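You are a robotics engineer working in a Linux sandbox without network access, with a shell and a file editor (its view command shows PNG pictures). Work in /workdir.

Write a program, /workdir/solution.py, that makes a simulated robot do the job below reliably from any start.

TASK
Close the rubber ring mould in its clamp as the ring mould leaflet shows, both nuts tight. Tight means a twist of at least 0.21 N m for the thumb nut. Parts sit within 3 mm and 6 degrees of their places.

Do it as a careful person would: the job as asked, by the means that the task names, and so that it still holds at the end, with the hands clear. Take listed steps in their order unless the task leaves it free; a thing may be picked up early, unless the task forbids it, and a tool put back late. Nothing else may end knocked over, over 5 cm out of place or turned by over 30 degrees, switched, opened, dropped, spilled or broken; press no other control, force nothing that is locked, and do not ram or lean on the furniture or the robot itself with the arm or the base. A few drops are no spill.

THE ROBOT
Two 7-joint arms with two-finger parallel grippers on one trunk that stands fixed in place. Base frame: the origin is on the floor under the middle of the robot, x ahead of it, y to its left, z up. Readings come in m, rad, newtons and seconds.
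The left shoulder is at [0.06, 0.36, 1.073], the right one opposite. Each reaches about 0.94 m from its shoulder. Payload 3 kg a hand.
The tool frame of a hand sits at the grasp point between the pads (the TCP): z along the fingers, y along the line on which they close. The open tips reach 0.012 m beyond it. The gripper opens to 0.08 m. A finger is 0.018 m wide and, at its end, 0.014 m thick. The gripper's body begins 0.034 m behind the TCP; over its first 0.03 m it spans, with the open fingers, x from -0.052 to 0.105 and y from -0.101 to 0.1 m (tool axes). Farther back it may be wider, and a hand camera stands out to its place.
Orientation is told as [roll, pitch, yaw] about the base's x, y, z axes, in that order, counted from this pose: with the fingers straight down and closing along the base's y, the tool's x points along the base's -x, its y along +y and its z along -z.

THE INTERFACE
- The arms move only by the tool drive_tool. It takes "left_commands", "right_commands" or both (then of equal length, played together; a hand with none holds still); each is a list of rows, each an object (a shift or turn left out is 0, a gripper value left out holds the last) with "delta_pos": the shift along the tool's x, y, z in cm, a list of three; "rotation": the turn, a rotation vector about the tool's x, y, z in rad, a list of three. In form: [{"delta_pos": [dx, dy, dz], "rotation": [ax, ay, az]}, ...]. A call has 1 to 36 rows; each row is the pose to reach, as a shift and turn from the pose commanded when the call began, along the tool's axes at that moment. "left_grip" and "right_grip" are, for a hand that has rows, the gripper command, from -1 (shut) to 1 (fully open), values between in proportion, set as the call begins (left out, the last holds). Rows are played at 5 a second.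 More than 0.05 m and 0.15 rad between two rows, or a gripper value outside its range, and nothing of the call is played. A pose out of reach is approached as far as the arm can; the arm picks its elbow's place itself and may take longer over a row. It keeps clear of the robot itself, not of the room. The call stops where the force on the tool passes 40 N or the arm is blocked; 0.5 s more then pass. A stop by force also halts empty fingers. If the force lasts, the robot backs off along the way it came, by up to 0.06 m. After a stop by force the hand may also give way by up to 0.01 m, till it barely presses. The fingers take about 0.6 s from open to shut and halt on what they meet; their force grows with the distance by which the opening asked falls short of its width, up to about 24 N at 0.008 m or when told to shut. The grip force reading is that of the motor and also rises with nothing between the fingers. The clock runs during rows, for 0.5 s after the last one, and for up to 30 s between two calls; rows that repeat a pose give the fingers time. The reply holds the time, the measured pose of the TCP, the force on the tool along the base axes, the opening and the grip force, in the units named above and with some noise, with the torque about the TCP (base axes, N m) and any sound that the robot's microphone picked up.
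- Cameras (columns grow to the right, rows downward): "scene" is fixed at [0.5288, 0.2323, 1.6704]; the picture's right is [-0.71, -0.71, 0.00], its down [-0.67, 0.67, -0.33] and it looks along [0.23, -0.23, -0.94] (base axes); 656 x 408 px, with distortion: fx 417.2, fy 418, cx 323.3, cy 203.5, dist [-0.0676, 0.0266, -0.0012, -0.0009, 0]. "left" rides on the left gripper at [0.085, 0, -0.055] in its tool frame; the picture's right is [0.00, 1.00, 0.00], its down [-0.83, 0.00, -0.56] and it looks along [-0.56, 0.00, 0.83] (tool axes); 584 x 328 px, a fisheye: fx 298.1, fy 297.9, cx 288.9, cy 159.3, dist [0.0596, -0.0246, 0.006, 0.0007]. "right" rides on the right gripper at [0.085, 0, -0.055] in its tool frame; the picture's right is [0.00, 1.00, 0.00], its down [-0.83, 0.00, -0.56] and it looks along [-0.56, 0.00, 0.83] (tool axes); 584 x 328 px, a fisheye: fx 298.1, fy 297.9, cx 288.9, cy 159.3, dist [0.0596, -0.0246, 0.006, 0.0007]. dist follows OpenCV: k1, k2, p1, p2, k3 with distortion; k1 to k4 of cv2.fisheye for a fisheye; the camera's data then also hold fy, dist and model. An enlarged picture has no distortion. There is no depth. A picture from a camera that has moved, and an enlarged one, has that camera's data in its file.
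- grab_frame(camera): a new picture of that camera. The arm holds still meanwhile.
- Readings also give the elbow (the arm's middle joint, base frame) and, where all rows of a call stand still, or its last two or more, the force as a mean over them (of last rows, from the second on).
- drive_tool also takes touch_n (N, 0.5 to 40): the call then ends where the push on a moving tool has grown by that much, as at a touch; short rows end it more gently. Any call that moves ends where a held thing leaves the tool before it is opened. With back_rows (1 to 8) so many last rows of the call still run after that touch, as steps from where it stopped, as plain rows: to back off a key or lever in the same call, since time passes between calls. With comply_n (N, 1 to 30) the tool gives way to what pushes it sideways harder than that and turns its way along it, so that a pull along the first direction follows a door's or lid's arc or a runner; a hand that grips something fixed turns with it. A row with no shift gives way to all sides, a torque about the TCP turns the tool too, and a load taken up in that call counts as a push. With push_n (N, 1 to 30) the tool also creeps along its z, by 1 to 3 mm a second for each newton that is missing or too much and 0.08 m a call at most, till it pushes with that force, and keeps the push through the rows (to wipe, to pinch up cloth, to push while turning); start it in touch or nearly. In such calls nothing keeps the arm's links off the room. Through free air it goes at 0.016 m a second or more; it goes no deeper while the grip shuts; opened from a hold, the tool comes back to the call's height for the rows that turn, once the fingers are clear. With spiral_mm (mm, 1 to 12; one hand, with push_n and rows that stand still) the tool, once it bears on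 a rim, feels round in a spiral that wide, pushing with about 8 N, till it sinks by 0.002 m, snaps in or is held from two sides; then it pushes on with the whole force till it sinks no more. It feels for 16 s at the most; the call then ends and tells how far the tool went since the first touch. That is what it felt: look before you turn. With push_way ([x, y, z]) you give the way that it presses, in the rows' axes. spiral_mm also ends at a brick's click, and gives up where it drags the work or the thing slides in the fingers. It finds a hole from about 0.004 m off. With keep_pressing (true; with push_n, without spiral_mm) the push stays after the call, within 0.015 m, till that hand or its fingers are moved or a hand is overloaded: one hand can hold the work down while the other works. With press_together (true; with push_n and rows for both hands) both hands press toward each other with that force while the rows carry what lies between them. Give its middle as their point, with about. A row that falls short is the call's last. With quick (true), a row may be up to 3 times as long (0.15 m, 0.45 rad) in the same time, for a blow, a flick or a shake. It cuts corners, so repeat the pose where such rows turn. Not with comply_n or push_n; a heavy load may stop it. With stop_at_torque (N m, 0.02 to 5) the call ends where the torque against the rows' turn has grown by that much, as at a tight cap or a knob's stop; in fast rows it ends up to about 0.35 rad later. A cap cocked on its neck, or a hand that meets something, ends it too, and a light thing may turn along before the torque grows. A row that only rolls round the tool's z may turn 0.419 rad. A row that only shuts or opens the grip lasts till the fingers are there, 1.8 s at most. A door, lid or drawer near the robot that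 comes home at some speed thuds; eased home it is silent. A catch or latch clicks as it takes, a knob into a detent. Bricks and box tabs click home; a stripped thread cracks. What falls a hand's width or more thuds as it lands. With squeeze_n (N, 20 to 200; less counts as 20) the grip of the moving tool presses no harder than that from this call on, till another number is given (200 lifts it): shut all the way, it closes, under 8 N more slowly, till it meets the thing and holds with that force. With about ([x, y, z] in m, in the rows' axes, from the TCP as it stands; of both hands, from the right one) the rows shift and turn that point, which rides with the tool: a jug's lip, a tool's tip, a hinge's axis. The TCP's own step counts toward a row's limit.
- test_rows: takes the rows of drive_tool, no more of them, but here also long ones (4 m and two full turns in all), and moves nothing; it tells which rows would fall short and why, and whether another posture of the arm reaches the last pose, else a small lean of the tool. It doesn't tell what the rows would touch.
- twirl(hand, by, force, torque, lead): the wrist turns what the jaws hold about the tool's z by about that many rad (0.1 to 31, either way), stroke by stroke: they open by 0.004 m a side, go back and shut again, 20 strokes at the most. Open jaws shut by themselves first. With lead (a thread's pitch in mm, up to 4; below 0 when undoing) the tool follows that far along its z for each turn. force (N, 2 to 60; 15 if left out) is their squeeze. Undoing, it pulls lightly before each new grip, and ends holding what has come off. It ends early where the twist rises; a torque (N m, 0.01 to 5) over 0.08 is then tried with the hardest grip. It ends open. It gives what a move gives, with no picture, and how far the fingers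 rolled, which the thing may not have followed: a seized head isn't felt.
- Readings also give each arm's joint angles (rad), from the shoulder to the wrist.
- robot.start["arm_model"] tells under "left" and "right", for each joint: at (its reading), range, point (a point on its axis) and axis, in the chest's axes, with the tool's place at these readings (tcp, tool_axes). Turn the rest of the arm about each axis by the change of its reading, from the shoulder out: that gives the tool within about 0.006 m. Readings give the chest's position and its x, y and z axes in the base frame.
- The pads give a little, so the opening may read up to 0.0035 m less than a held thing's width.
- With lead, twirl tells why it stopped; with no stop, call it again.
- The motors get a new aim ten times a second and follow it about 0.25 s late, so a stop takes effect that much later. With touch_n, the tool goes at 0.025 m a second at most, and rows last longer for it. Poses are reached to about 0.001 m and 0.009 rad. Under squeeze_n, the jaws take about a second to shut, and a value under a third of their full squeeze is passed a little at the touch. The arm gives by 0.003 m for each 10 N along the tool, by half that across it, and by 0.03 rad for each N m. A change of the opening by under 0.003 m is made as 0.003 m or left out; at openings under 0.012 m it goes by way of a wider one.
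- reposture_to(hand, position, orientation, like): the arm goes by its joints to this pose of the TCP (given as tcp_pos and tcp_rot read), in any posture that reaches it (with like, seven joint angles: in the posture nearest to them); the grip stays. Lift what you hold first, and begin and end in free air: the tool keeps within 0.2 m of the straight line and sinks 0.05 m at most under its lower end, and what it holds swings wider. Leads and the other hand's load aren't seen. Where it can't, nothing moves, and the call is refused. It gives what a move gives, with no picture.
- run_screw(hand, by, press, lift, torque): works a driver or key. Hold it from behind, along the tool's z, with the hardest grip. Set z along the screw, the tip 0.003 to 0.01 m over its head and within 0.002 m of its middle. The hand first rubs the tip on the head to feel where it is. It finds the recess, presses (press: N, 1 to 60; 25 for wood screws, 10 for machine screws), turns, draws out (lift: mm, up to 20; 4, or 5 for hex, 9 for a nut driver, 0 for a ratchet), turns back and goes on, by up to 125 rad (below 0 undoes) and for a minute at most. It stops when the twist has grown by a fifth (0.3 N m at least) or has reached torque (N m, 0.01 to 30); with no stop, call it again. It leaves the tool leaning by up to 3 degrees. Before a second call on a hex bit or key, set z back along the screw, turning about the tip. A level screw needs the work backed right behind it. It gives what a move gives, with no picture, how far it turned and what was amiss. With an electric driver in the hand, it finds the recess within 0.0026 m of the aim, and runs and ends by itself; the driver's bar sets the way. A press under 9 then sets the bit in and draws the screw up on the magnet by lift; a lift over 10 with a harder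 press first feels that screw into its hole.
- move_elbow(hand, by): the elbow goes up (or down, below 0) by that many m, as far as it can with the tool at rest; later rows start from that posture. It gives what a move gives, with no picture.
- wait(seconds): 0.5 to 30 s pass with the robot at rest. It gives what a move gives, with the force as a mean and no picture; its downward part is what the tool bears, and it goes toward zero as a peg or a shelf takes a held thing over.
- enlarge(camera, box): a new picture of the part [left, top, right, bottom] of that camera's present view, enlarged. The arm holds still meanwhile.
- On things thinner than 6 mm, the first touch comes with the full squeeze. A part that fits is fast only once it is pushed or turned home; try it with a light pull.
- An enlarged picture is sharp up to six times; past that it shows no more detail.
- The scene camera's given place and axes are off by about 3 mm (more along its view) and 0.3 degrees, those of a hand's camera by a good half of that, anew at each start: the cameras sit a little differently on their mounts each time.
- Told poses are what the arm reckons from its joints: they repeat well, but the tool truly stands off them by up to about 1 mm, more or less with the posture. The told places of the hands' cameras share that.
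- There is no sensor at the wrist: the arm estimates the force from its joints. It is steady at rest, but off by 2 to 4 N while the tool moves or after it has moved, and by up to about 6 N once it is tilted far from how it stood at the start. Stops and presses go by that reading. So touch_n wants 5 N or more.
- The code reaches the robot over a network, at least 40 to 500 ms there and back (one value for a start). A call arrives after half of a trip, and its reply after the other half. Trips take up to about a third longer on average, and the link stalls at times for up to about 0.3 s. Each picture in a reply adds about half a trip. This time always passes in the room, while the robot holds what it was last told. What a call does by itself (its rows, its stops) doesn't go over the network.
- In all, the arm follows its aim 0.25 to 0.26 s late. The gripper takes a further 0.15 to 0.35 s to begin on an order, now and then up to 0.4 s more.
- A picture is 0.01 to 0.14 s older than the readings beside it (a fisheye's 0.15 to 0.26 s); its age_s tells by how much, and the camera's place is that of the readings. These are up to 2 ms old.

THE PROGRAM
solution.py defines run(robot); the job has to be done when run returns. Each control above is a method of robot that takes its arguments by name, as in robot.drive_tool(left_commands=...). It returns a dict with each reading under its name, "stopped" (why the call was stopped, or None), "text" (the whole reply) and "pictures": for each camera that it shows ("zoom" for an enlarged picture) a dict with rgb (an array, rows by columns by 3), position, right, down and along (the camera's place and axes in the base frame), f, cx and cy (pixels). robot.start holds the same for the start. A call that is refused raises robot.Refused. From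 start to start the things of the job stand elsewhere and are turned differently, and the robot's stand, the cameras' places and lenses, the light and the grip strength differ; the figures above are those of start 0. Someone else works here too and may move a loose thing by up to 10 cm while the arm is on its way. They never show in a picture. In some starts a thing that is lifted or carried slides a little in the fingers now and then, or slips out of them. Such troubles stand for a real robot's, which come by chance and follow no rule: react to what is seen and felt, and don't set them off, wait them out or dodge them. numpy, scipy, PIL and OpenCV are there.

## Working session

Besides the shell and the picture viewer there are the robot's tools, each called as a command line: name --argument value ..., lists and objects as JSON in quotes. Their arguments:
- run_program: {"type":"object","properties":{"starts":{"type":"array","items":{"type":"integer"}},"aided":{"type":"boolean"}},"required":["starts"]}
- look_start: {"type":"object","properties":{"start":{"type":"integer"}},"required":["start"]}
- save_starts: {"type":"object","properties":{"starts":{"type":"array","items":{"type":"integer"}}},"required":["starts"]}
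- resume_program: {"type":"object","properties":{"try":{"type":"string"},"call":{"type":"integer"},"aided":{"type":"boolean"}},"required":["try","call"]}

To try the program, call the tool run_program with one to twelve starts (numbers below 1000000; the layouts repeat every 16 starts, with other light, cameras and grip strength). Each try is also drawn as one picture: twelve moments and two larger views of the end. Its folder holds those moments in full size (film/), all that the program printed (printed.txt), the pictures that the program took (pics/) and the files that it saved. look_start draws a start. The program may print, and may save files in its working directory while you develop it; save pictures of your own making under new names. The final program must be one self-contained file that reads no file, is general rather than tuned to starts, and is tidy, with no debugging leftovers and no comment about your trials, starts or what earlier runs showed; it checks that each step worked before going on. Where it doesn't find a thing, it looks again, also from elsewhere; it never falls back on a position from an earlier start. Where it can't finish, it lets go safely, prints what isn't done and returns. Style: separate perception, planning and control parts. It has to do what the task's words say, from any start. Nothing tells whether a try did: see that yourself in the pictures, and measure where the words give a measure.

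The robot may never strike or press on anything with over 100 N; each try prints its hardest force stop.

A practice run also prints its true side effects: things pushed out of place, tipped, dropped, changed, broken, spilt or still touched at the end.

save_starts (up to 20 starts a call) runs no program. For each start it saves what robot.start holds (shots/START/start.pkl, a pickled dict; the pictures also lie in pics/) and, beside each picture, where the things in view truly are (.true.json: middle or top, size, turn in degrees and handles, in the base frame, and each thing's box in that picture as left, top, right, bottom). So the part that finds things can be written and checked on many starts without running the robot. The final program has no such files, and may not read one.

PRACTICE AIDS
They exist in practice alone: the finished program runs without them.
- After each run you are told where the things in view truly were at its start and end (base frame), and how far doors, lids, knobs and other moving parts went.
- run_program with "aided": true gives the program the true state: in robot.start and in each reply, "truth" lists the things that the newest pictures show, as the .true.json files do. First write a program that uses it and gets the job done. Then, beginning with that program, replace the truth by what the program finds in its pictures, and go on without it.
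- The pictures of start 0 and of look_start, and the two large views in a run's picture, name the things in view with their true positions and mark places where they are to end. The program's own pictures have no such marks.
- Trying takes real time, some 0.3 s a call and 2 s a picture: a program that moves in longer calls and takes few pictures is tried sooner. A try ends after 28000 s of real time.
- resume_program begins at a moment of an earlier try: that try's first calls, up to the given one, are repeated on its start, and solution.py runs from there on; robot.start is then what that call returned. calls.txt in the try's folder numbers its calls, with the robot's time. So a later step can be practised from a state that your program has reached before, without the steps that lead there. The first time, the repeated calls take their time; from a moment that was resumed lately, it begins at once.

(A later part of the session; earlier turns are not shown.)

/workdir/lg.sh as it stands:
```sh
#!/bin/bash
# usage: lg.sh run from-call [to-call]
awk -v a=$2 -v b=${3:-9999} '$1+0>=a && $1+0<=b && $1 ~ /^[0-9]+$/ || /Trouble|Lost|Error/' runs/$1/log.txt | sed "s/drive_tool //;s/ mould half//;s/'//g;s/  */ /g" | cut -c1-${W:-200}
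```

```bash
cd /workdir && cat src/00_head.py src/10_geometry.py src/20_shapes.py
```

```text
"""Close the rubber ring mould in its clamp, in the order of the leaflet.

The file has five parts: geometry, the shapes of the things, perception, planning and control.
Lengths are in metres, poses are 4 x 4 matrices, and a part's origin is the middle of its underside.
"""
import copy
import itertools
from contextlib import contextmanager, suppress
from dataclasses import dataclass, field, replace
from functools import cached_property, lru_cache

import cv2
import numpy as np
from scipy import ndimage
from scipy.spatial.transform import Rotation

MM = 0.001


class Trouble(Exception):
    """A step did not work out."""


# ======================================================================================
# Geometry
# ======================================================================================

UP = np.array([0.0, 0.0, 1.0])
FINGERS_DOWN = np.diag([-1.0, 1.0, -1.0])
ALL_YAWS = np.radians(np.arange(0, 360, 15))


def rotation(vector):
    return Rotation.from_rotvec(vector).as_matrix()


def rotation_vector(matrix):
    return Rotation.from_matrix(matrix[:3, :3]).as_rotvec()


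def make_pose(position=(0, 0, 0), axes=np.eye(3)):
    pose = np.eye(4)
    pose[:3, :3] = axes
    pose[:3, 3] = position
    return pose


def flat_pose(x=0.0, y=0.0, z=0.0, yaw=0.0):
    return make_pose((x, y, z), rotation(UP * yaw))


def tool_axes(yaw, tilt=0.0):
    """Fingers down, turned by yaw, then tipped away from the camera's side by tilt."""
    return rotation(UP * yaw) @ rotation([0, -tilt, 0]) @ FINGERS_DOWN


def inverse(pose):
    return make_pose(-pose[:3, :3].T @ pose[:3, 3], pose[:3, :3].T)


def transform(pose, points):
    return np.asarray(points) @ pose[:3, :3].T + pose[:3, 3]


def shifted(pose, shift):
    return make_pose(pose[:3, 3] + shift, pose[:3, :3])


def raised(pose, height):
    return shifted(pose, UP * height)


def nudged(pose, step):
    """The pose shifted by step[:3] and turned about its own origin by step[3:]."""
    return make_pose(pose[:3, 3] + step[:3], rotation(step[3:]) @ pose[:3, :3])


def yaw_of(pose):
    return float(np.arctan2(pose[1, 0], pose[0, 0]))


def lean_of(pose):
    return float(np.arccos(np.clip(pose[2, 2], -1, 1)))


def is_upright(pose):
    return lean_of(pose) < 0.5


def heading_of(direction):
    return float(np.arctan2(direction[1], direction[0]))


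def wrapped(angle, period=2 * np.pi):
    return (angle + period / 2) % period - period / 2


def unit(vectors):
    return vectors / np.maximum(np.linalg.norm(vectors, axis=-1, keepdims=True), 1e-12)


def swing_between(start, end):
    """The rotation vector of the shortest turn that takes one direction to another."""
    axis = np.cross(start, end)
    return unit(axis) * np.arctan2(np.linalg.norm(axis), start @ end)


def pose_difference(target, pose):
    return np.concatenate([target[:3, 3] - pose[:3, 3], rotation_vector(target[:3, :3] @ pose[:3, :3].T)])


def is_near(pose, other, distance, angle):
    return np.abs(pose[:3, 3] - other[:3, 3]).max() < distance and np.abs(pose_difference(pose, other)[3:]).max() < angle


def slab_span(start, step, low, high):
    """The stretch of start + t * step that lies between low and high."""
    step = np.where(np.abs(step) < 1e-12, 1e-12, step)
    first, second = (low - start) / step, (high - start) / step
    return np.minimum(first, second), np.maximum(first, second)


@dataclass
class Box:
    low: tuple
    high: tuple

    def distance(self, points):
        beyond = np.maximum(self.low - points, points - self.high)
        return np.linalg.norm(np.maximum(beyond, 0), axis=-1) + np.minimum(beyond.max(-1), 0)

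    def hides(self, eye, points, margin):
        enter, leave = slab_span(eye, points - eye, np.subtract(self.low, margin), np.add(self.high, margin))
        return np.maximum(enter.max(-1), 0) < np.minimum(leave.min(-1), 1)

    def grown(self, margin):
        return Box(np.subtract(self.low, margin), np.add(self.high, margin))

    def skin(self, spacing):
        ticks = [np.linspace(a, b, int(np.ceil((b - a) / spacing)) + 1) for a, b in zip(self.low, self.high)]
        points = np.stack(np.meshgrid(*ticks), -1).reshape(-1, 3)
        return points[self.distance(points) > -1e-6]


@dataclass
class Cylinder:
    radius: float
    bottom: float
    top: float
    centre: tuple = (0.0, 0.0)

    def distance(self, points):
        beyond = np.stack([np.linalg.norm(points[..., :2] - self.centre, axis=-1) - self.radius,
                           np.maximum(self.bottom - points[..., 2], points[..., 2] - self.top)], -1)
        return np.linalg.norm(np.maximum(beyond, 0), axis=-1) + np.minimum(beyond.max(-1), 0)

    def hides(self, eye, points, margin):
        start, step = eye[:2] - self.centre, points - eye
        square = np.maximum((step[:, :2] ** 2).sum(-1), 1e-12)
        nearest = -(step[:, :2] @ start) / square
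        inside = nearest ** 2 - (start @ start - (self.radius + margin) ** 2) / square
        half = np.sqrt(np.maximum(inside, 0))
        enter, leave = slab_span(eye[2], step[:, 2], self.bottom - margin, self.top + margin)
        enter, leave = np.maximum(enter, nearest - half), np.minimum(leave, nearest + half)
        return (inside > 0) & (np.maximum(enter, 0) < np.minimum(leave, 1))

    def grown(self, margin):
        return Cylinder(self.radius + margin, self.bottom - margin, self.top + margin, self.centre)

    def skin(self, spacing):
        levels = np.linspace(self.bottom, self.top, int(np.ceil((self.top - self.bottom) / spacing)) + 1)
        return np.concatenate([circle(self.radius, z, self.centre, 12)[:, :3] for z in levels])

    def flanks(self, eye):
        """The two lines along which the side passes out of sight."""
        towards = eye[:2] - self.centre
        spread = np.arccos(min(self.radius / max(np.linalg.norm(towards), 1e-9), 1.0))
        angles = np.arctan2(towards[1], towards[0]) + np.array([-spread, spread])
        feet = self.centre + self.radius * np.stack([np.cos(angles), np.sin(angles)], -1)
        return np.concatenate([line((*foot, self.bottom), (*foot, self.top), 1 * MM) for foot in feet])


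def corners_of(*bodies):
    return np.concatenate([transform(pose, solid.skin(1.0)) for solids, pose in bodies for solid in solids])


def line(start, end, spacing=2 * MM):
    """Samples of a straight edge: each row holds a point and the edge's direction there."""
    start, end = np.array(start), np.array(end)
    count = max(2, int(np.linalg.norm(end - start) / spacing))
    points = start + (np.arange(count)[:, None] + 1) / (count + 1) * (end - start)
    return np.hstack([points, np.tile(unit(end - start), (count, 1))])


def circle(radius, z, centre=(0.0, 0.0), count=40):
    angles = np.arange(count) * 2 * np.pi / count
    cos, sin, one = np.cos(angles), np.sin(angles), np.ones(count)
    return np.stack([centre[0] + radius * cos, centre[1] + radius * sin, z * one, -sin, cos, 0 * one], -1)


def polygon(corners, z):
    return np.concatenate([line((*a, z), (*b, z)) for a, b in zip(corners, np.roll(corners, -1, 0))])


def rectangle(length, width):
    return np.array([(1, 1), (-1, 1), (-1, -1), (1, -1)]) * (length / 2, width / 2)


# ======================================================================================
# The shapes of the parts and of the hand
# ======================================================================================

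@dataclass(eq=False)
class Shape:
    """A part: its solids and the edges that a picture shows of it.

    It looks the same after a turn by period, is gripped across width, and has the given outline
    from the height of its waist up to its top. Riders are other shapes, with their poses, that move with it.
    Rests are the poses in which it lies on the table when it has toppled.
    """

    name: str
    colour: str
    height: float
    solids: list
    edges: np.ndarray
    round_sides: list = field(default_factory=list)
    period: float = 2 * np.pi
    width: float = 0.0
    outline: np.ndarray = None
    waist: float = 0.0
    riders: tuple = ()
    soft: bool = False
    rests: tuple = ()

    @property
    def is_round(self):
        return self.period == 0

    @cached_property
    def footprint(self):
        return np.unique(self.solids[0].skin(10 * MM) * (1, 1, 0), axis=0)

    def gap_under(self, pose, seat):
        """How high the highest point of the underside is above the seat."""
        return transform(pose, self.footprint)[:, 2].max() - seat[2, 3]

    def padded(self, margin):
        return [solid.grown(margin) for solid in self.solids]

    def squeezed_to(self, opening):
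        """The shape as it is between the fingers: a rubber block gets narrower."""
        if not self.soft:
            return self
        scale = np.array([1, opening / self.width, 1])
        return replace(self, edges=self.edges * np.tile(scale, 2), solids=[Box(box.low * scale, box.high * scale) for box in self.solids])


def block(length, width, bottom, top, x=0.0, y=0.0):
    return Box((x - length / 2, y - width / 2, bottom), (x + length / 2, y + width / 2, top))


BASE_TOP, RIB_TOP, STUD_TOP = 12 * MM, 17 * MM, 72 * MM
HALF_HEIGHT, BORE_DEPTH, PLATE_HEIGHT, STEM_LENGTH = 16 * MM, 8 * MM, 8 * MM, 20 * MM
STUDS = [(56 * MM, 0.0), (-56 * MM, 0.0)]
STOUT_BORE, SLIM_BORE, SPRUE = (16 * MM, 0.0), (-17 * MM, 0.0), (0.0, -17 * MM)
PLATE_TOP = BASE_TOP + 2 * HALF_HEIGHT + PLATE_HEIGHT
THREAD_PITCH, THREAD_START = 1.25 * MM, PLATE_TOP + 7.3 * MM


def clamp_shape():
    ribs = [block(48 * MM, 5 * MM, BASE_TOP, RIB_TOP, y=side * 28.5 * MM) for side in (1, -1)]
    ribs += [block(5 * MM, 24 * MM, BASE_TOP, RIB_TOP, x=side * 39.5 * MM) for side in (1, -1)]
    studs = [Cylinder(3.95 * MM, BASE_TOP, STUD_TOP - 1 * MM, centre) for centre in STUDS]
    edges = [polygon(rectangle(149.4 * MM, 89.4 * MM), BASE_TOP - 0.6 * MM)]
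    edges += [circle(3 * MM, STUD_TOP, centre, 14) for centre in STUDS]
    return Shape("clamp", "steel", BASE_TOP, [block(149.6 * MM, 89.6 * MM, 0, BASE_TOP - 0.5 * MM)] + ribs + studs,
                 np.concatenate(edges), [Cylinder(3.95 * MM, 22 * MM, STUD_TOP - 2 * MM, centre) for centre in STUDS],
                 period=np.pi, width=62 * MM, outline=rectangle(150 * MM, 90 * MM), waist=BASE_TOP)


def half_shape(name, colour, bevel, circles):
    corners = rectangle(72 * MM, 50 * MM)
    edges = [polygon(rectangle(72 * MM - bevel, 50 * MM - bevel), HALF_HEIGHT - bevel / 3), polygon(corners, bevel)]
    edges += [line((*corner, 0), (*corner, HALF_HEIGHT)) for corner in corners * (1 - bevel / 0.08)]
    edges += [circle(radius * MM, HALF_HEIGHT, centre, int(4 * radius + 8)) for radius, centre in circles]
    return Shape(name, colour, HALF_HEIGHT, [block(72 * MM, 50 * MM, 0, HALF_HEIGHT)], np.concatenate(edges),
                 width=50 * MM, outline=corners, waist=3 * MM, soft=True)


def plate_shape():
    edges = [polygon(rectangle(140 * MM, 52 * MM), PLATE_HEIGHT)]
    edges += [circle(4.6 * MM, PLATE_HEIGHT, centre, 28) for centre in STUDS]
    edges += [circle(3.8 * MM, PLATE_HEIGHT, (0.0, side * SPRUE[1]), 24) for side in (1, -1)]
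    return Shape("pressure plate", "steel", PLATE_HEIGHT, [block(140 * MM, 52 * MM, 0, PLATE_HEIGHT)], np.concatenate(edges),
                 period=np.pi, width=52 * MM, outline=rectangle(140 * MM, 52 * MM), waist=PLATE_HEIGHT)


def turned_over(quarters, middle, lift):
    """The pose of a round part turned over about the point so high on its axis, which then lies at lift."""
    return make_pose(UP * lift, rotation([0, quarters * np.pi / 2, 0])) @ flat_pose(z=-middle)


def core_shape(name, radius):
    height, chamfer = 23 * MM, 1.35 * MM
    body, ends = Cylinder(radius, chamfer, height - chamfer), Cylinder(radius - 1.18 * MM, 0, height)
    edges = [circle(solid.radius, z) for solid in (body, ends) for z in (solid.top, solid.bottom)]
    return Shape(name, "gold", height, [body, ends], np.concatenate(edges), [body], period=0, width=2 * radius,
                 outline=circle(radius, 0)[:, :2], waist=10 * MM, rests=(turned_over(1, height / 2, radius),))


def bush_shape():
    height = 34 * MM
    head, stem = Cylinder(8 * MM, STEM_LENGTH, height), Cylinder(2.8 * MM, 0, STEM_LENGTH)
    edges = [circle(8 * MM, height), circle(6.14 * MM, height), circle(8 * MM, STEM_LENGTH), circle(2.8 * MM, 0, count=16)]
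    return Shape("sprue bush", "gold", height, [head, stem], np.concatenate(edges), [head, stem], period=0, width=16 * MM,
                 outline=circle(8 * MM, 0)[:, :2], waist=24 * MM,
                 rests=(turned_over(1, 27 * MM, 8 * MM), turned_over(2, 27 * MM, 7 * MM)))


def nut_shape():
    height, collar = 15 * MM, 5 * MM
    corners = circle(15 * MM, 0, count=12)[:, :2]
    edges = [polygon(corners, height), polygon(corners, collar), circle(4.22 * MM, height, count=28)]
    return Shape("thumb nut", "black", height, [Cylinder(14.6 * MM, collar, height), Cylinder(10 * MM, 0, collar)],
                 np.concatenate(edges), period=np.pi / 6, width=29 * MM, outline=corners, waist=collar + 2 * MM)


CLAMP, PLATE, BUSH, NUT = clamp_shape(), plate_shape(), bush_shape(), nut_shape()
YELLOW = half_shape("yellow mould half", "gold", 0.3 * MM, [(12.8, STOUT_BORE), (10.54, SLIM_BORE)])
PINK = half_shape("pink mould half", "pink", 0.0, [(10.04, STOUT_BORE), (7.76, SLIM_BORE), (3.18, SPRUE)])
STOUT, SLIM = core_shape("stout core", 9.75 * MM), core_shape("slim core", 7.45 * MM)

FINGER_TIP = 12 * MM
FULL_OPENING = 80 * MM
HAND_BODY = [Box((-22 * MM, -101 * MM, -112 * MM), (22 * MM, 101 * MM, -34 * MM)),
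             Box((-53 * MM, -18 * MM, -82 * MM), (-22 * MM, 18 * MM, -44 * MM)),
             Cylinder(46 * MM, -220 * MM, -100 * MM)]
HAND_CAMERA = Box((74 * MM, -14 * MM, -84 * MM), (109 * MM, 14 * MM, -48 * MM))


def hand_solids(opening):
    """The fingers and the hand's body in the tool's frame."""
    half = opening / 2
    fingers = []
    for side in (1, -1):
        fingers.append(block(19 * MM, 15 * MM, -9 * MM, FINGER_TIP, y=side * (half + 7 * MM)))
        fingers.append(block(21 * MM, 17 * MM, -21 * MM, -9 * MM, y=side * (half + 13.5 * MM)))
        fingers.append(block(21 * MM, 17 * MM, -34 * MM, -21 * MM, y=side * (half + 18 * MM)))
    return fingers + HAND_BODY
```

```bash
cd /workdir && cat src/38_scene.py src/50_hand.py
```

```text
@dataclass(eq=False)
class Thing:
    shape: Shape
    pose: np.ndarray = None

    @property
    def name(self):
        return self.shape.name

    @property
    def position(self):
        return self.pose[:3, 3]

    @property
    def stands(self):
        return self.pose is not None and is_upright(self.pose)

    def covers(self, point, margin):
        local = transform(inverse(self.pose), point)[:2].astype(np.float32)
        return cv2.pointPolygonTest((self.shape.outline / MM).astype(np.float32), tuple(local / MM), True) > -margin / MM


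def nearest_equivalent(shape, pose, former):
    """Of the poses that look the same, the one that is turned least from the former."""
    if former is None or shape.is_round:
        return pose
    turn = yaw_of(former) - yaw_of(pose)
    return pose @ flat_pose(yaw=turn - wrapped(turn, shape.period))


def best_assignment(things, found):
    """For each thing a sighting of its shape or None, no two at one place, with the greatest merit in all."""
    def merit(choice):
        chosen = [sighting for sighting in choice if sighting]
        if any(np.linalg.norm(a[2][:2, 3] - b[2][:2, 3]) < 0.45 * (a[1].width + b[1].width)
               for a, b in itertools.combinations(chosen, 2)):
            return -1.0
        return sum(sighting[0] for sighting in chosen)

    options = [[None] + [sighting for sighting in found if sighting[1] is thing.shape] for thing in things]
    return max(itertools.product(*options), key=merit)


class Scene:
    """What is known of the table and of the things on it."""

    LOW_CLUTTER, TALL_CLUTTER, CLUTTER_SLOPE = 24 * MM, 0.28, 2.8

    def __init__(self):
        self.clamp, self.yellow, self.stout, self.slim, self.pink, self.plate, self.bush = map(
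            Thing, (CLAMP, YELLOW, STOUT, SLIM, PINK, PLATE, BUSH))
        self.nuts = [Thing(NUT), Thing(NUT)]
        self.parts = [self.yellow, self.stout, self.slim, self.pink, self.plate, *self.nuts, self.bush]
        self.mounted, self.held = [], None
        self.table = self.clutter = self.bare = None
        self.brass_spots = []

    @property
    def stack(self):
        return [self.clamp] + self.mounted

    @property
    def loose(self):
        return [part for part in self.parts if part not in self.mounted and part is not self.held]

    @property
    def missing(self):
        return [part for part in self.loose if part.pose is None]

    def bodies(self, without=()):
        absent = [*without, *self.carried_with(self.held)]
        return [(thing.shape.solids, thing.pose) for thing in [self.clamp] + self.parts if thing.pose is not None and thing not in absent]

    def bodies_near(self, point, without=()):
        return [body for body in self.bodies(without) if np.linalg.norm(body[1][:2, 3] - point[:2]) < 0.2]

    def stack_shape(self):
        back = inverse(self.clamp.pose) if self.mounted else None
        return replace(CLAMP, riders=tuple((part.shape, back @ part.pose) for part in self.mounted))

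    def move_stack(self, pose):
        for part in self.mounted:
            part.pose = pose @ inverse(self.clamp.pose) @ part.pose
        self.clamp.pose = pose

    def carried_with(self, thing):
        return self.stack if thing is self.clamp else [thing]

    def put(self, thing, pose):
        if thing is self.clamp:
            self.move_stack(pose)
        thing.pose = pose

    @contextmanager
    def supposing(self):
        """Undo, on leaving, whatever was moved or mounted meanwhile."""
        poses, mounted = {thing: thing.pose for thing in [self.clamp] + self.parts}, list(self.mounted)
        yield
        self.mounted = mounted
        for thing, pose in poses.items():
            thing.pose = pose

    def set_table(self, z):
        for thing in [self.clamp] + self.parts:
            if thing.pose is not None:
                thing.pose = raised(thing.pose, z - self.table)
        self.table = z

    def measure_table(self, views):
        self.table = table_height(views)
        heights = [fit_pose(views, shape, max(found, key=lambda sighting: sighting[0])[2], ANY_HEIGHT, reach=4 * MM)[0][2, 3]
                   for shape in (YELLOW, PINK, PLATE) if (found := sightings(views, shape, self.table, True))]
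        self.table = float(np.median(heights)) if heights else self.table

    def find_stack(self, views):
        """Find the clamp, with all that is mounted in it, wherever it stands in the views."""
        shape = self.stack_shape()
        shape.period = 2 * np.pi if self.mounted else np.pi
        found = [sighting for colours in (["steel"], ["steel", "gold", "pink", "black"])
                 for sighting in sightings(views, shape, self.table, True, colours=colours)]
        if found:
            self.move_stack(nearest_equivalent(CLAMP, max(found, key=lambda sighting: sighting[0])[2], self.clamp.pose))
        return bool(found)

    def survey(self, views):
        """Find all things anew; returns those that the views do not show."""
        if self.table is None:
            self.measure_table(views)
        bare = np.fmax.reduce([view.from_above(view.colours["table"], self.table) for view in views]) > 0.5
        top = table_top(bare)
        open_ground = top & ~wide_parts(~bare)
        placed = list(self.stack) if self.find_stack(views) else []
        missing = [] if placed else [self.clamp]
        for group in ([PLATE], [YELLOW], [PINK], [NUT], [STOUT, SLIM, BUSH]):
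            things = [thing for thing in self.loose if thing.shape in group]
            others = [(thing.shape.solids, thing.pose) for thing in placed]
            found = [sighting for shape in {thing.shape for thing in things}
                     for sighting in sightings(views, shape, self.table, open_ground | (shape.width > NUT.width), others)
                     if not any(other.shape.colour == shape.colour and other.covers(sighting[2][:3, 3], 3 * MM) for other in placed)]
            for thing, sighting in zip(things, best_assignment(things, found)):
                thing.pose = sighting[2] if sighting else None
                (placed if sighting else missing).append(thing)
        self.map_clutter(views, top)
        self.brass_spots = [spot for spot in brass_spots(views, self.table, open_ground)
                            if not any(thing.shape.colour == "gold" and thing.covers(spot, 6 * MM) for thing in placed)]
        return missing

    def map_clutter(self, views, top):
        """Heights for all else on the table: small things count as low, wide ones as leaning sheets."""
        layers = [view.from_above(np.where(view.shadow_of(self.bodies(), 5 * MM) & ~view.colours["table"], np.nan,
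                                           ~view.colours["table"]), self.table) for view in views]
        seen = np.isfinite(np.fmax.reduce([view.from_above(view.unblocked, self.table) for view in views]))
        strange = ndimage.binary_opening((np.fmin.reduce(layers) > 0.5) | ~seen, iterations=2)
        strange_on_top = ndimage.binary_opening(strange & top, iterations=3)
        sheets = Grid.depth_inside(~wide_parts(strange_on_top)) < 0.03
        slope = np.minimum(self.CLUTTER_SLOPE * Grid.depth_inside(strange), self.TALL_CLUTTER)
        self.clutter = (strange_on_top * np.maximum(self.LOW_CLUTTER, slope * sheets)).astype(np.float32)
        self.bare = top & ~strange

    def identify(self, view, spot, suspect):
        """Find which brass part is near the spot and how it lies; the suspect takes that part's former pose."""
        others = self.bodies_near(spot, [suspect])
        fits = [] if suspect.pose is None else [(suspect, fit_resting([view], suspect.shape, suspect.pose, ON_TABLE, others))]
        fits += [(thing, fit) for thing in self.loose if thing.shape.is_round
                 for fit in close_sightings(view, thing.shape, np.append(spot[:2], self.table), others)]
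        merits = [((thing, pose), support * (1 if brass_top_agrees([view], thing.shape, pose) else 0.6))
                  for thing, (pose, support) in fits if share_shown(view, thing.shape, pose, others) > 0.25]
        if not merits or (best := likeliest(merits))[1] < CLEAR_SUPPORT:
            return False
        thing, pose = best[0]
        suspect.pose, thing.pose = thing.pose, pose
        Grid.paint(self.clutter, corners_of((thing.shape.padded(8 * MM), pose)), 0.0)
        return True

    def update_loose(self, thing, view):
        """Fit a loose thing close to where it was; returns whether the view could be made sense of."""
        others = self.bodies_near(thing.position, [thing])
        pose, support = level_or_cocked(view, thing.shape, fit_any_way_round(view, thing.shape, thing.pose, others), others)
        if thing.shape.is_round and (support < FULL_SUPPORT or not brass_top_agrees([view], thing.shape, pose)):
            return self.identify(view, thing.position, thing)
        if support > CLEAR_SUPPORT:
            thing.pose = nearest_equivalent(thing.shape, pose, thing.pose)
        return support > CLEAR_SUPPORT

    def find_in_place(self, thing, place, view):
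        """Look for a part in or just above its place, and count it as mounted if it sits home; returns whether it is there."""
        thing.pose, others = place.pose, self.bodies_near(place.pose[:3, 3], [thing])
        if thing.shape is NUT:
            found = seated = self.update_nut(thing, view)
        else:
            fits = [fit_resting([view], thing.shape, raised(place.pose, gap), IN_SEAT, others, 2 * MM)
                    for gap in np.arange(0, place.entry + 1 * MM, 2.5 * MM)]
            pose, support = level_or_cocked(view, thing.shape, likeliest(fits), others)
            found, seated = support > PLAIN_SUPPORT, thing.shape.gap_under(pose, place.pose) < 3 * MM
            thing.pose = place.pose if seated else pose
        if found and seated:
            self.mounted.append(thing)
        return found

    def update_stack(self, view, leeway=ON_TABLE, reach=4 * MM):
        """Fit the clamp and what is mounted close to where they were; returns whether the view bears them out."""
        others = self.bodies_near(self.clamp.position, self.stack)
        pose, support = fit_pose([view], self.stack_shape(), self.clamp.pose, leeway, others, levelled(self.clamp.pose), reach)
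        if support < FAIR_SUPPORT:
            return False
        self.move_stack(pose)
        for thing in self.stack:
            others = self.bodies_near(thing.position, [thing])
            if self.mounted and thing.shape is not NUT and share_shown(view, thing.shape, thing.pose, others) > 0.25:
                pose, support = fit_resting([view], thing.shape, levelled(thing.pose), IN_STACK, others, 1.5 * MM)
                thing.pose = pose if support > FAIR_SUPPORT else thing.pose
        return True

    def update_nut(self, nut, view):
        """Find how high a nut stands on its stud; returns whether the view bears it out."""
        stud = min((transform(self.clamp.pose, (*stud, 0.0)) for stud in STUDS), key=lambda foot: np.linalg.norm(foot - nut.position))
        others = self.bodies_near(nut.position, [nut])
        fits = [fit_pose([view], NUT, flat_pose(*stud + UP * height, yaw), ON_STUD, others)
                for height in np.linspace(PLATE_TOP, THREAD_START, 4) for yaw in look_alike_turns(NUT)]
        pose, support = max(fits, key=lambda fit: fit[1])
        if support > FAIR_SUPPORT:
            nut.pose = pose
        return support > FAIR_SUPPORT

    def play_under(self, nut):
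        """The gap between a nut and the plate."""
        return nut.position[2] - self.plate.position[2] - PLATE_HEIGHT

    def label_share(self, view, side):
        """How much of one long side of the clamp shows paper, where bare steel mirrors the table; None if hidden."""
        points = transform(self.clamp.pose, [(x * MM, side * 45.3 * MM, z * MM) for x in range(-40, 41, 2) for z in (4, 5.5, 7)])
        points = points[view.clear_of(points, self.bodies_near(self.clamp.position, [self.clamp]))]
        if len(points) < 50:
            return None
        return 1 - float(view.sample(view.project(points), view.colours["table"].astype(np.float32)).mean())
# ======================================================================================
# Control
# ======================================================================================

class Lost(Trouble):
    """Something is not where it was thought to be."""


class Outdated(Trouble):
    """A plan no longer suits what is seen."""


class FellShort(Trouble):
    """An arm could not take a pose."""


def camera_pose(picture):
    axes = Rotation.from_matrix(np.array([picture["right"], picture["down"], picture["along"]]).T).as_matrix()
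    return make_pose(picture["position"], axes)


def grip_command(opening):
    return 2 * opening / FULL_OPENING - 1


class Hand:
    """One arm with its gripper and its camera."""

    ROWS_PER_CALL, REST_ROWS = 34, 2
    TOUCH = 7.0

    def __init__(self, robot, side):
        self.robot, self.side, self.reading = robot, side, robot.start
        self.reach = Reach(robot.start["arm_model"][side], np.array(robot.start["chest position"]))
        self.lens = robot.start["pictures"][side]
        self.camera_on_tool = inverse(self.pose) @ camera_pose(self.lens)
        self.viewpoints = Viewpoints(self.reach, self.camera_on_tool)
        self.mount_error = np.eye(4)
        self.load, self.load_pose = None, None

    def read(self, name):
        return np.array(self.reading[f"{self.side}_{name}"])

    @property
    def pose(self):
        return make_pose(self.read("tcp_pos"), Rotation.from_euler("xyz", self.read("tcp_rot")).as_matrix() @ FINGERS_DOWN)

    @property
    def opening(self):
        return float(self.read("gripper_width"))

    @property
    def roll(self):
        return self.reach.roll_of_joint(self.read("joint angles")[6])

    @property
    def blockers(self):
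        """The hand's solids and its load's, with their poses in the tool's frame."""
        return [(hand_solids(self.opening), np.eye(4))] + ([(self.load.solids, self.load_pose)] if self.load else [])

    @property
    def skin(self):
        load = [transform(self.load_pose, solid.skin(8 * MM)) for solid in self.load.solids] if self.load else []
        return np.concatenate([hand_skin(round(self.opening, 3))] + load)

    def holds(self, shape):
        return -4.5 * MM < self.opening - shape.width < 2.5 * MM

    def path_to(self, goal, step):
        return self.reach.path(self.pose, self.roll, goal, step)

    def play(self, poses, grip=None, **options):
        """One call through the poses, which count from the measured pose; returns why it was stopped, or None."""
        steps = [inverse(self.pose) @ pose for pose in poses]
        rows = [{"delta_pos": (100 * step[:3, 3]).tolist(), "rotation": rotation_vector(step).tolist()} for step in steps]
        if grip is not None:
            options[f"{self.side}_grip"] = grip
        self.reading = self.robot.drive_tool(**{f"{self.side}_commands": rows}, **options)
        if self.load and not self.holds(self.load):
            self.load = None
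            raise Lost("the part slipped out of the fingers")
        return self.reading["stopped"]

    def follow(self, poses, grip=None):
        """Go through the poses in free air and come to rest on the last."""
        for first in range(0, len(poses), self.ROWS_PER_CALL):
            stretch = poses[first:first + self.ROWS_PER_CALL]
            for _ in range(3):
                if self.play(stretch + [stretch[-1]] * self.REST_ROWS, grip):
                    raise Lost(f"the {self.side} hand met something on its way")
                if self.is_at(stretch[-1], 3 * MM):
                    break
                stretch = self.path_to(stretch[-1], 0.03)[:self.ROWS_PER_CALL]
            if not self.is_at(stretch[-1], 5 * MM):
                raise FellShort(f"the {self.side} arm fell short of a pose")

    def is_at(self, pose, tolerance):
        return is_near(self.pose, pose, tolerance, 11 * tolerance)

    def straighten(self, goal, posture):
        """Go by the joints to an upright pose if the arm is not there yet or its elbow has wandered round."""
        if abs(self.read("joint angles")[2]) > 0.25 or not self.is_at(goal, 0.02):
            with suppress(self.robot.Refused):
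                self.reading = self.robot.reposture_to(hand=self.side, position=goal[:3, 3].tolist(), orientation=[0.0, 0.0, 0.0], like=list(posture))

    def travel(self, goal, terrain, opening=None):
        skin = self.skin if opening is None else np.concatenate([self.skin, hand_skin(opening)])
        poses = route(self.reach, terrain, self.pose, self.roll, goal, skin, 0.03 if self.load else 0.042)
        self.follow(poses, None if opening is None else grip_command(opening))

    def rise(self, height):
        """Go straight up by the height, or as far as the arm can."""
        with suppress(FellShort):
            self.follow(self.path_to(raised(self.pose, height), 0.015))

    def feel_down(self, start, depth, force=TOUCH, step=3 * MM):
        """Go to a pose nearby, and down from it by the depth until the force is felt; returns whether it was."""
        for _ in range(3):
            if not self.is_at(start, 1.2 * MM):
                self.follow(self.path_to(start, 0.015))
        count = int(np.clip(np.ceil(depth / step), 1, self.ROWS_PER_CALL))
        return bool(self.play([raised(start, -depth * (row + 1) / count) for row in range(count)], touch_n=force))

    def press(self, force, wiggle=False, **options):
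        """Press straight down where the tool stands, if asked working it a little to and fro."""
        steps = np.diag([1 * MM, 1 * MM, 0, 0, 0, 0.025])[[5, 0, 1]] if wiggle else []
        poses = [nudged(self.pose, sign * step) for step in steps for sign in (1, 1, -1, -1)]
        self.play(poses + [self.pose] * 5, push_n=force, push_way=(-UP @ self.pose[:3, :3]).tolist(), **options)

    def open_to(self, opening):
        """Open the fingers; a round load is first left to steady itself between them."""
        load, self.load = self.load, None
        if load and load.is_round:
            self.play([self.pose] * 12, grip_command(load.width + 2.2 * MM))
        self.play([self.pose], grip_command(opening))

    def grip(self, shape, load_pose):
        self.play([self.pose], -1.0)
        if not self.holds(shape):
            raise Lost(f"the fingers did not close on the {shape.name}")
        self.load, self.load_pose = shape.squeezed_to(self.opening), load_pose

    def twirl(self, angle, torque):
        """Turn a nut clockwise by the angle; returns whether the twist rose to the torque first."""
        while angle > 0.15:
            self.reading = self.robot.twirl(hand=self.side, by=min(angle, 31.0), torque=torque, lead=THREAD_PITCH / MM)
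            reason = self.reading["stopped"]
            if reason and "twist" in reason:
                return True
            if reason or self.reading["fingers rolled"] < 0.1:
                raise Trouble(f"a nut could not be turned ({reason})")
            angle -= self.reading["fingers rolled"]
        return False

    def look(self, points=None):
        """An undistorted picture that takes in the points, or as much as the lens does."""
        size = np.array(self.lens["rgb"].shape[1::-1])
        middle, half = size / 2, size[1] / 2
        if points is not None:
            local = transform(inverse(self.pose @ self.camera_on_tool), points)
            off_axis = np.arctan2(np.linalg.norm(local[:, :2], axis=1), local[:, 2])
            pixels = (self.lens["cx"], self.lens["cy"]) + self.lens["f"] * off_axis[:, None] * unit(local[:, :2])
            low, high = np.clip(pixels.min(0), 0, size), np.clip(pixels.max(0), 0, size)
            middle, half = (low + high) / 2, np.clip((high - low).max() / 2 + 14, size[0] / 12, half)
        corner = np.rint(np.clip(middle - half, 0, size - 2 * int(half))).astype(int)
        box = [*corner.tolist(), *(corner + 2 * int(half)).tolist()]
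        picture = self.robot.enlarge(camera=self.side, box=box)["pictures"]["zoom"]
        return View(picture, camera_pose(picture) @ self.mount_error, [(solids, self.pose @ pose) for solids, pose in self.blockers])

    def refit_load(self, view, others):
        """Measure how the load sits in the fingers, unless it is hidden; returns False if it is not there."""
        bare = copy.copy(view)
        bare.blockers = view.blockers[:1]
        if share_shown(bare, self.load, self.pose @ self.load_pose, others) < 0.12:
            return True
        pose, support = fit_held(bare, self.load, self.pose @ self.load_pose, self.pose[:3, :3], others)
        if support > FAIR_SUPPORT:
            self.load_pose = inverse(self.pose) @ pose
        return support > FAIR_SUPPORT
```

```bash
cd /workdir && ls runs | tail -30; cat /tmp/q.py; cat dl.py; cat resume.py; W=220 ./lg.sh 031_start72 85 150
```

```text
025_start52
025_start53
025_start54
025_start55
025_start56
025_start58
025_start59
025_start61
025_start62
025_start63
026_start55
027_start55
028_start55
029_start64
029_start69
029_start70
029_start79
030_start70
031_start66
031_start67
031_start68
031_start71
031_start72
031_start73
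031_start74
031_start75
031_start76
031_start77
031_start78
031_start80
import sys; sys.path.insert(0,'/tmp'); sys.path.insert(0,'/workdir')
from p import *
rng=np.random.default_rng(int(sys.argv[1]))
for s in range(int(sys.argv[1]),16,2):
  for name,ri in (('stout',0),('slim',0),('bush',0),('bush',1)):
    sc,P=scene_of(s);t=getattr(sc,name);t0=time.time()
    if name=='bush':
        for th,pl in assembly_steps(sc)[:-1]: th.pose=pl.pose;sc.mounted.append(th)
    ter=Terrain(sc,[t])
    for _ in range(200):
        p=t.position[:2]+rng.normal(0,.03,2)
        if Grid.depth_inside(ter.heights==0)[Grid.cells(p)]>.014: break
    t.pose=flat_pose(*p,.74,rng.uniform(0,6.28))@t.shape.rests[ri];o=[]
    for k in range(5):
        if t.stands: break
        m=P.righting_move(t)
        if m is None: o.append(f"NONE room={Grid.depth_inside(Terrain(sc,[t]).heights==0)[Grid.cells(t.position)]:.3f} slack={P.upright_slacks(t.position)} grips={len(P.toppled_grips(t,Terrain(sc,[t]),STEADY_TILTS))}");break
        o.append(f"{m.side[0]}{[round(np.pi-lean_of(x),2) for x in m.tools]} {np.linalg.norm(m.place.pose[:2,3]-t.position[:2]):.2f} c{m.cost:.1f}")
        q=m.place.pose;l=lean_of(q)
        if l<.5 or (l>2.6 and name!='bush'): t.pose=flat_pose(*q[:2,3],.74)
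        elif l>2.6: t.pose=q
        else: t.pose=flat_pose(*transform(q,UP*t.shape.height*.6)[:2],.74,heading_of(q[:3,2]))@t.shape.rests[0]
    print(s,name,ri,' | '.join(o),round(time.time()-t0,1))
import pickle,sys,glob,json,time
for f in sorted(glob.glob('/workdir/src/[0-4]*.py')): exec(compile(open(f).read(),f,'exec'))
from mont import mont
np.set_printoptions(precision=2,suppress=True,linewidth=170)
def cam(p):
    A=np.array([p['right'],p['down'],p['along']]).T; U,_,V=np.linalg.svd(A); return make_pose(p['position'],U@V)
def draw(v,sh,pose,oth=(),im=None,col=(255,0,0)):
    im=v.rgb.copy() if im is None else im;e=visible_edges(v,sh,pose,oth)
    for p in v.project(transform(pose,e[:,:3])): cv2.circle(im,(int(p[0]*8),int(p[1]*8)),7,col,-1,cv2.LINE_AA,3)
    return im
NAMES={'yellow mould half':YELLOW,'pink mould half':PINK,'pressure plate':PLATE,'mould clamp':CLAMP,'slim brass core':SLIM,'stout brass core':STOUT,'brass sprue bush':BUSH,'thumb nut':NUT}
def truth(s):
    T={}
    for c in('scene','left','right'):
        for t in json.load(open(f'/workdir/shots/{s%16}/pics/000_{c}.true.json'))['things']: T[(t['name'],tuple(t['centre']))]=t
    return [(NAMES[t['name']],flat_pose(*t['centre'][:2],.74,np.radians(t['yaw']))) for t in T.values() if t['name'] in NAMES]

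def survey_log(s):
    return pickle.load(open(glob.glob(f'/workdir/runs/00[89]_start{16+s}/log.pkl')[0],'rb'))[0]
def views_of(log): return [View(e['pic'],cam(e['pic']),[(hand_solids(e['width']),e['tool'])]) for e in log]
CAM_ON_TOOL=make_pose((0.085,0,-0.055),Rotation.from_matrix(np.array([[0,1,0],[-.829,0,-.559],[-.559,0,.829]]).T).as_matrix())
def run_views(run,width=0.08):
    out=[]
    for f in sorted(glob.glob(f'/workdir/runs/{run}/pics/*_zoom.png')):
        j=json.load(open(f[:-3]+'json'));j['rgb']=cv2.imread(f)[...,::-1]
        c=cam(j);out.append(View(j,c,[(hand_solids(width),c@inverse(CAM_ON_TOOL))]))
    return out
import sys,pickle,zlib,base64,glob
run,n=sys.argv[1],int(sys.argv[2])
S=pickle.loads(zlib.decompress(open(f'/workdir/runs/{run}/states.z','rb').read()));print(sorted(S))
if isinstance(S[n],bytes): S[n]=pickle.loads(zlib.decompress(S[n]))
src=''.join(open(f).read() for f in sorted(glob.glob('/workdir/src/*.py')))+open('/workdir/dev_hook.py').read()
src+="\nRESUME=%r\n"%base64.b64encode(zlib.compress(pickle.dumps((n,S[n])))).decode()
for f in sys.argv[3:]: src+=open(f).read()
open('/workdir/solution.py','w').write(src)
 85 189 r n=13 {right_grip: 1.0} p=[ 519.1 -160. 1087.8] F=[ 0.1 -1.9 0.2] Mz=0.10 w=79.9 j3=0.60 j7=0.38 ez=1.37 | 
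 87 191 r n=9 {right_grip: 1.0} p=[ 695.9 -159.6 1081.4] F=[-2.5 -0.3 0.7] Mz=0.08 w=79.9 j3=0.55 j7=0.43 ez=1.28 | 
 89 195 r n=16 {right_grip: 1.0} p=[ 378.9 -498.8 1073. ] F=[ 0.8 0.9 -1.5] Mz=0.01 w=79.9 j3=0.14 j7=-0.49 ez=1.37 | 
 90 198 l n=13 {left_grip: 1.0} p=[ 519.1 159.7 1090.6] F=[1.1 1.6 0.7] Mz=0.00 w=79.9 j3=0.44 j7=0.36 ez=1.38 | 
 92 201 l n=9 {left_grip: 1.0} p=[ 697.6 160.1 1082.1] F=[-0.4 -0.7 0.6] Mz=-0.02 w=79.9 j3=0.41 j7=0.39 ez=1.28 | 
 93 201 survey -> []
 94 217 l n=11 {left_grip: 1.0} p=[536. 48.2 876.5] F=[0.5 0.5 1.3] Mz=-0.04 w=79.9 j3=0.49 j7=0.23 ez=1.34 | 
 95 217 fit clamp v1 sup=0.94 d=[0.1 0.3 0. ] r=[-0. 0. 0.2] 
 95 217 fit clamp v1 sup=0.96 d=[ 0. -0. 0.] r=[-0. 0. -0.] 
 95 217 fit yellow v1 sup=0.94 d=[-0.2 0.1 0. ] r=[-0. -0. -0.1] 
 95 217 fit stout core v1 sup=0.90 d=[ 0.1 -0.1 0. ] r=[-0. -0. -0.] 
 95 217 fit slim core v1 sup=0.25 d=[-0.1 -0.1 3.1] r=[-0. -0. 0.] 
 95 217 fit slim core v1 sup=0.26 d=[-0. -0.2 2.5] r=[0. 0. 0.] 
 95 217 fit slim core v1 sup=0.26 d=[-0.1 -0.1 0.1] r=[0. 0. 0.] 
 95 217 fit slim core v1 sup=0.26 d=[-0.1 -0.1 -2.3] r=[0. 0. 0.] 
 95 217 INPLACE slim core False mounted=False [(np.float64(3.1), 0.25), (np.float64(5.0), 0.26), (np.float64(5.1), 0.26), (np.float64(5.2), 0.26)]
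 95 217 carry_out slim core right cost=0.0 host=yellow tilt=[0.0, 0.0]
 96 221 l n=17 {left_grip: 1.0} p=[ 378.6 498.7 1073.9] F=[ 0. -1.6 -0.7] Mz=-0.01 w=79.9 j3=0.08 j7=-0.45 ez=1.38 | 
 97 226 r n=20 {right_grip: -0.43} p=[696.6 15.6 809.2] F=[-0.3 -1.2 -1.6] Mz=-0.04 w=23.1 j3=0.47 j7=-0.02 ez=1.18 | 
 98 226 fit slim core v1 sup=0.00 d=[1.2 1.6 0. ] r=[-0. 0. -0.] 
 98 226 IDENT slim core False [(slim core, array([696.2, 14.8, 740.8]), 0, ), (sprue bush, array([ 637.1, -116.7, 740.8]), 0, )]
 98 226 PRINT Set back: the slim core is not where it was.
 99 228 r n=1 {right_grip: -0.22} p=[696.6 15.4 809.3] F=[-0.1 -1.2 -1.8] Mz=-0.04 w=31.4 j3=0.47 j7=-0.02 ez=1.18 | 
100 230 r n=7 {} p=[696.4 14.8 844.6] F=[ 1. 0.2 -0.5] Mz=0.08 w=31.4 j3=0.48 j7=-0.03 ez=1.20 | 
101 234 r n=20 {right_grip: 1.0} p=[ 378.5 -498. 1075. ] F=[0.7 0.4 0.1] Mz=-0.01 w=79.5 j3=0.15 j7=-0.49 ez=1.38 | 
102 238 r n=13 {right_grip: 1.0} p=[ 518.7 -160.1 1086.2] F=[-0.5 -2.3 0.2] Mz=0.08 w=79.5 j3=0.69 j7=0.40 ez=1.37 | 
104 240 r n=9 {right_grip: 1.0} p=[ 696.7 -159.4 1082.8] F=[ 0.6 -1. 1.7] Mz=0.07 w=79.5 j3=0.62 j7=0.45 ez=1.28 | 
106 244 r n=16 {right_grip: 1.0} p=[ 378.1 -499.2 1072.7] F=[1.9 0.9 0.8] Mz=0.13 w=79.5 j3=0.22 j7=-0.54 ez=1.37 | 
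107 248 l n=13 {left_grip: 1.0} p=[ 519.8 159.3 1087.5] F=[0.3 1.7 0.8] Mz=0.10 w=79.9 j3=0.57 j7=0.38 ez=1.37 | 
109 250 l n=9 {left_grip: 1.0} p=[ 696.9 160.2 1083.3] F=[-0.8 0.1 1. ] Mz=0.05 w=79.9 j3=0.52 j7=0.42 ez=1.28 | 
110 250 survey -> []
111 266 l n=11 {left_grip: 1.0} p=[538.1 48.1 876. ] F=[0.6 0.2 1.1] Mz=-0.01 w=79.9 j3=0.61 j7=0.30 ez=1.34 | 
112 266 fit clamp v1 sup=0.95 d=[ 0.2 -0. 0.1] r=[-0. 0. 0.2] 
112 266 fit clamp v1 sup=0.96 d=[-0. -0. 0.] r=[-0. 0. -0.] 
112 266 fit yellow v1 sup=0.94 d=[-0. 0. 0.] r=[-0. -0. -0.] 
112 266 fit stout core v1 sup=0.91 d=[-0. 0. 0.] r=[-0. -0. -0.] 
112 266 fit slim core v1 sup=0.17 d=[-0. -0.1 -0.2] r=[ 0. -0. 0.] 
112 266 fit slim core v1 sup=0.23 d=[-0.1 0. 0.7] r=[-0. -0. 0.] 
112 266 fit slim core v1 sup=0.25 d=[-0.1 -0.1 0.3] r=[ 0. 0. -0.] 
112 266 fit slim core v1 sup=0.25 d=[-0.1 -0.1 -2.2] r=[0. 0. 0.] 
112 266 INPLACE slim core False mounted=False [(np.float64(-0.2), 0.17), (np.float64(3.2), 0.23), (np.float64(5.3), 0.25), (np.float64(5.3), 0.25)]
112 266 carry_out slim core left cost=0.6 host=yellow tilt=[0.0, 0.0]
113 269 l n=9 {left_grip: -0.43} p=[716.9 104.1 808.4] F=[-0.5 0. 2. ] Mz=-0.01 w=22.4 j3=0.35 j7=0.57 ez=1.22 | 
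114 269 fit slim core v1 sup=0.11 d=[-3.1 0.2 -0.4] r=[ 0. -0. -0.] 
114 269 IDENT slim core True [(slim core, array([721.8, 118.9, 748.9]), 90, ), (sprue bush, array([ 636.6, -115.8, 740.8]), 0, )]
114 269 PRINT Planning anew: the slim core lies otherwise than was planned for.
114 269 PRINT Set back: the slim core cannot be brought to its place.
115 271 l n=1 {left_grip: -0.24} p=[716.9 104. 808.5] F=[-0.5 -0.2 1.9] Mz=-0.01 w=30.4 j3=0.35 j7=0.57 ez=1.22 | 
116 273 l n=7 {} p=[716.7 103.7 844.7] F=[ 0.4 0.2 -0.5] Mz=-0.03 w=30.4 j3=0.39 j7=0.57 ez=1.24 | 
117 278 l n=18 {left_grip: 1.0} p=[ 378.7 499.6 1072.5] F=[ 0.6 -1. 0.3] Mz=0.01 w=79.9 j3=0.10 j7=-0.47 ez=1.38 | 
118 281 r n=13 {right_grip: 1.0} p=[ 520. -160.2 1087.7] F=[-1.4 -2.2 0. ] Mz=0.04 w=79.5 j3=0.79 j7=0.41 ez=1.37 | 
120 284 r n=9 {right_grip: 1.0} p=[ 695.9 -160.1 1082.1] F=[ 1.7 -0.9 -0.3] Mz=0.12 w=79.5 j3=0.67 j7=0.47 ez=1.27 | 
122 288 r n=16 {right_grip: 1.0} p=[ 380.3 -500.3 1072.3] F=[0.8 1.1 0.1] Mz=0.03 w=79.5 j3=0.28 j7=-0.57 ez=1.37 | 
123 289 reposture_to r n=0 {hand: right, position: [0.3801, -0.5, 1.073], orientation: [0.0, 0.0, 0.0], like: [-0.41, -0.5, 0.0, 2.5, 0.0, 1.1, -0.41]} p=[ 380.4 -500.4 1072.9] F=[1.3 1. 0.8] Mz=0.05 w=79.5 j3=0.11 j7=-0
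124 292 l n=13 {left_grip: 1.0} p=[ 521.6 160.3 1087.4] F=[-0.4 1.3 -0.1] Mz=0.06 w=79.9 j3=0.59 j7=0.38 ez=1.37 | 
126 294 l n=9 {left_grip: 1.0} p=[ 696.7 159.8 1084. ] F=[1.2 0. 0.2] Mz=0.02 w=79.9 j3=0.54 j7=0.43 ez=1.28 | 
127 294 survey -> []
128 310 l n=11 {left_grip: 1.0} p=[537.5 48.1 875.2] F=[ 0.8 -0.7 1.6] Mz=-0.06 w=79.9 j3=0.63 j7=0.31 ez=1.34 | 
129 310 fit clamp v1 sup=0.94 d=[ 0.1 -0.3 -0.2] r=[-0. 0. 0.2] 
129 310 fit clamp v1 sup=0.95 d=[ 0. -0. -0.] r=[-0. 0. -0.] 
129 310 fit yellow v1 sup=0.93 d=[-0. 0. 0.] r=[-0. -0. 0.] 
129 310 fit stout core v1 sup=0.91 d=[-0. 0. 0.] r=[-0. -0. -0.] 
129 310 fit slim core v1 sup=0.14 d=[-0. -0.2 -0.4] r=[ 0. -0. 0.] 
129 310 fit slim core v1 sup=0.26 d=[-0.1 0. 0.5] r=[-0. -0. 0.] 
129 310 fit slim core v1 sup=0.28 d=[ 0. -0.1 -0.1] r=[ 0. 0. -0.] 
129 310 fit slim core v1 sup=0.25 d=[-0. -0.1 -2.6] r=[ 0. 0. -0.] 
129 310 INPLACE slim core False mounted=False [(np.float64(-0.4), 0.14), (np.float64(3.0), 0.26), (np.float64(4.9), 0.28), (np.float64(4.9), 0.25)]
129 310 carry_out slim core left cost=0.2 host=yellow tilt=[0.0, 0.0]
130 313 l n=9 {left_grip: -0.43} p=[717. 111.6 807.5] F=[-1.2 -0.8 1.9] Mz=0.10 w=23.4 j3=0.47 j7=0.11 ez=1.22 | 
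131 313 fit slim core v1 sup=0.10 d=[-4. 2.4 -0.8] r=[-0. 0. 0.] 
131 313 IDENT slim core True [(slim core, array([722.1, 119.1, 748.9]), 90, ), (sprue bush, array([ 635.9, -115.9, 740.7]), 0, )]
131 313 PRINT Planning anew: the slim core lies otherwise than was planned for.
131 313 PRINT Set back: the slim core cannot be brought to its place.
132 316 l n=1 {left_grip: -0.22} p=[717.4 111.9 807.7] F=[-1.2 -0.5 1.5] Mz=-0.01 w=31.4 j3=0.47 j7=0.11 ez=1.22 | 
133 318 l n=7 {} p=[717.1 112.1 845.1] F=[-0.6 -0.1 -1.9] Mz=-0.04 w=31.4 j3=0.50 j7=0.09 ez=1.24 | 
134 322 l n=18 {left_grip: 1.0} p=[ 380.3 498.7 1074.5] F=[ 0.7 -1.9 -0.2] Mz=-0.05 w=79.9 j3=0.22 j7=-0.53 ez=1.37 | 
135 325 r n=13 {right_grip: 1.0} p=[ 519.2 -159.8 1087.1] F=[ 1.4 -2.6 0.5] Mz=-0.09 w=79.5 j3=0.60 j7=0.38 ez=1.37 | 
137 328 r n=9 {right_grip: 1.0} p=[ 695.9 -160.1 1081.7] F=[-0.8 -1.3 1. ] Mz=0.09 w=79.5 j3=0.55 j7=0.43 ez=1.28 | 
139 332 r n=16 {right_grip: 1.0} p=[ 380.8 -501. 1071.9] F=[ 0.6 1.8 -0.7] Mz=0.03 w=79.5 j3=0.14 j7=-0.50 ez=1.38 | 
140 335 l n=13 {left_grip: 1.0} p=[ 519.4 159.4 1087.5] F=[-0.1 1.2 0.4] Mz=0.11 w=79.9 j3=0.81 j7=0.42 ez=1.37 | 
142 338 l n=9 {left_grip: 1.0} p=[ 697.3 158.2 1082.7] F=[-0.4 -0.4 0.6] Mz=-0.24 w=79.9 j3=0.69 j7=0.46 ez=1.27 | 
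143 338 survey -> []
144 353 l n=11 {left_grip: 1.0} p=[538. 47.6 875.9] F=[ 0.6 -0.6 1.2] Mz=0.22 w=79.9 j3=0.78 j7=0.41 ez=1.33 | 
145 353 fit clamp v1 sup=0.94 d=[0.3 0.4 0.2] r=[-0. 0. 0.2] 
145 353 fit clamp v1 sup=0.96 d=[-0. 0. 0.] r=[-0. 0. -0.] 
145 353 fit yellow v1 sup=0.94 d=[-0. 0. 0.] r=[-0. -0. -0.] 
145 353 fit stout core v1 sup=0.90 d=[-0. -0. 0.] r=[-0. -0. 0.] 
145 353 fit slim core v1 sup=0.16 d=[-0.1 -0.1 -0.6] r=[ 0. -0. 0.] 
145 353 fit slim core v1 sup=0.23 d=[-0.2 -0. 0.6] r=[-0. -0. 0.] 
145 353 fit slim core v1 sup=0.29 d=[-0. -0.1 0.1] r=[ 0. 0. -0.] 
145 353 fit slim core v1 sup=0.27 d=[-0.1 -0.1 -2.4] r=[ 0. 0. -0.] 
145 353 INPLACE slim core False mounted=False [(np.float64(-0.6), 0.16), (np.float64(3.1), 0.23), (np.float64(5.1), 0.29), (np.float64(5.1), 0.27)]
145 353 carry_out slim core left cost=0.6 host=yellow tilt=[0.0, 0.0]
146 356 l n=9 {left_grip: -0.43} p=[716.8 111.9 807.4] F=[-1. -2.1 2. ] Mz=0.03 w=23.1 j3=0.51 j7=0.65 ez=1.21 | 
147 356 fit slim core v1 sup=0.15 d=[-3.9 0.3 -0.5] r=[ 0. 0. -0.] 
147 356 IDENT slim core True [(slim core, array([716.7, 96.7, 748.8]), 90, ), (sprue bush, array([ 636. , -115.8, 740.8]), 0, )]
147 356 PRINT Planning anew: the slim core lies otherwise than was planned for.
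147 356 PRINT Set back: the slim core cannot be brought to its place.
148 358 l n=1 {left_grip: -0.22} p=[716.8 111.9 807.5] F=[-1.1 -2. 2.1] Mz=0.02 w=31.0 j3=0.51 j7=0.65 ez=1.21 | 
149 360 l n=7 {} p=[716.9 112. 844.8] F=[-0.3 0. -0.9] Mz=-0.06 w=31.0 j3=0.53 j7=0.63 ez=1.23 | 
150 365 l n=18 {left_grip: 1.0} p=[ 379.2 498.2 1074.6] F=[ 0.7 -1.6 0.4] Mz=0.04 w=79.9 j3=0.28 j7=-0.56 ez=1.37 | 
```

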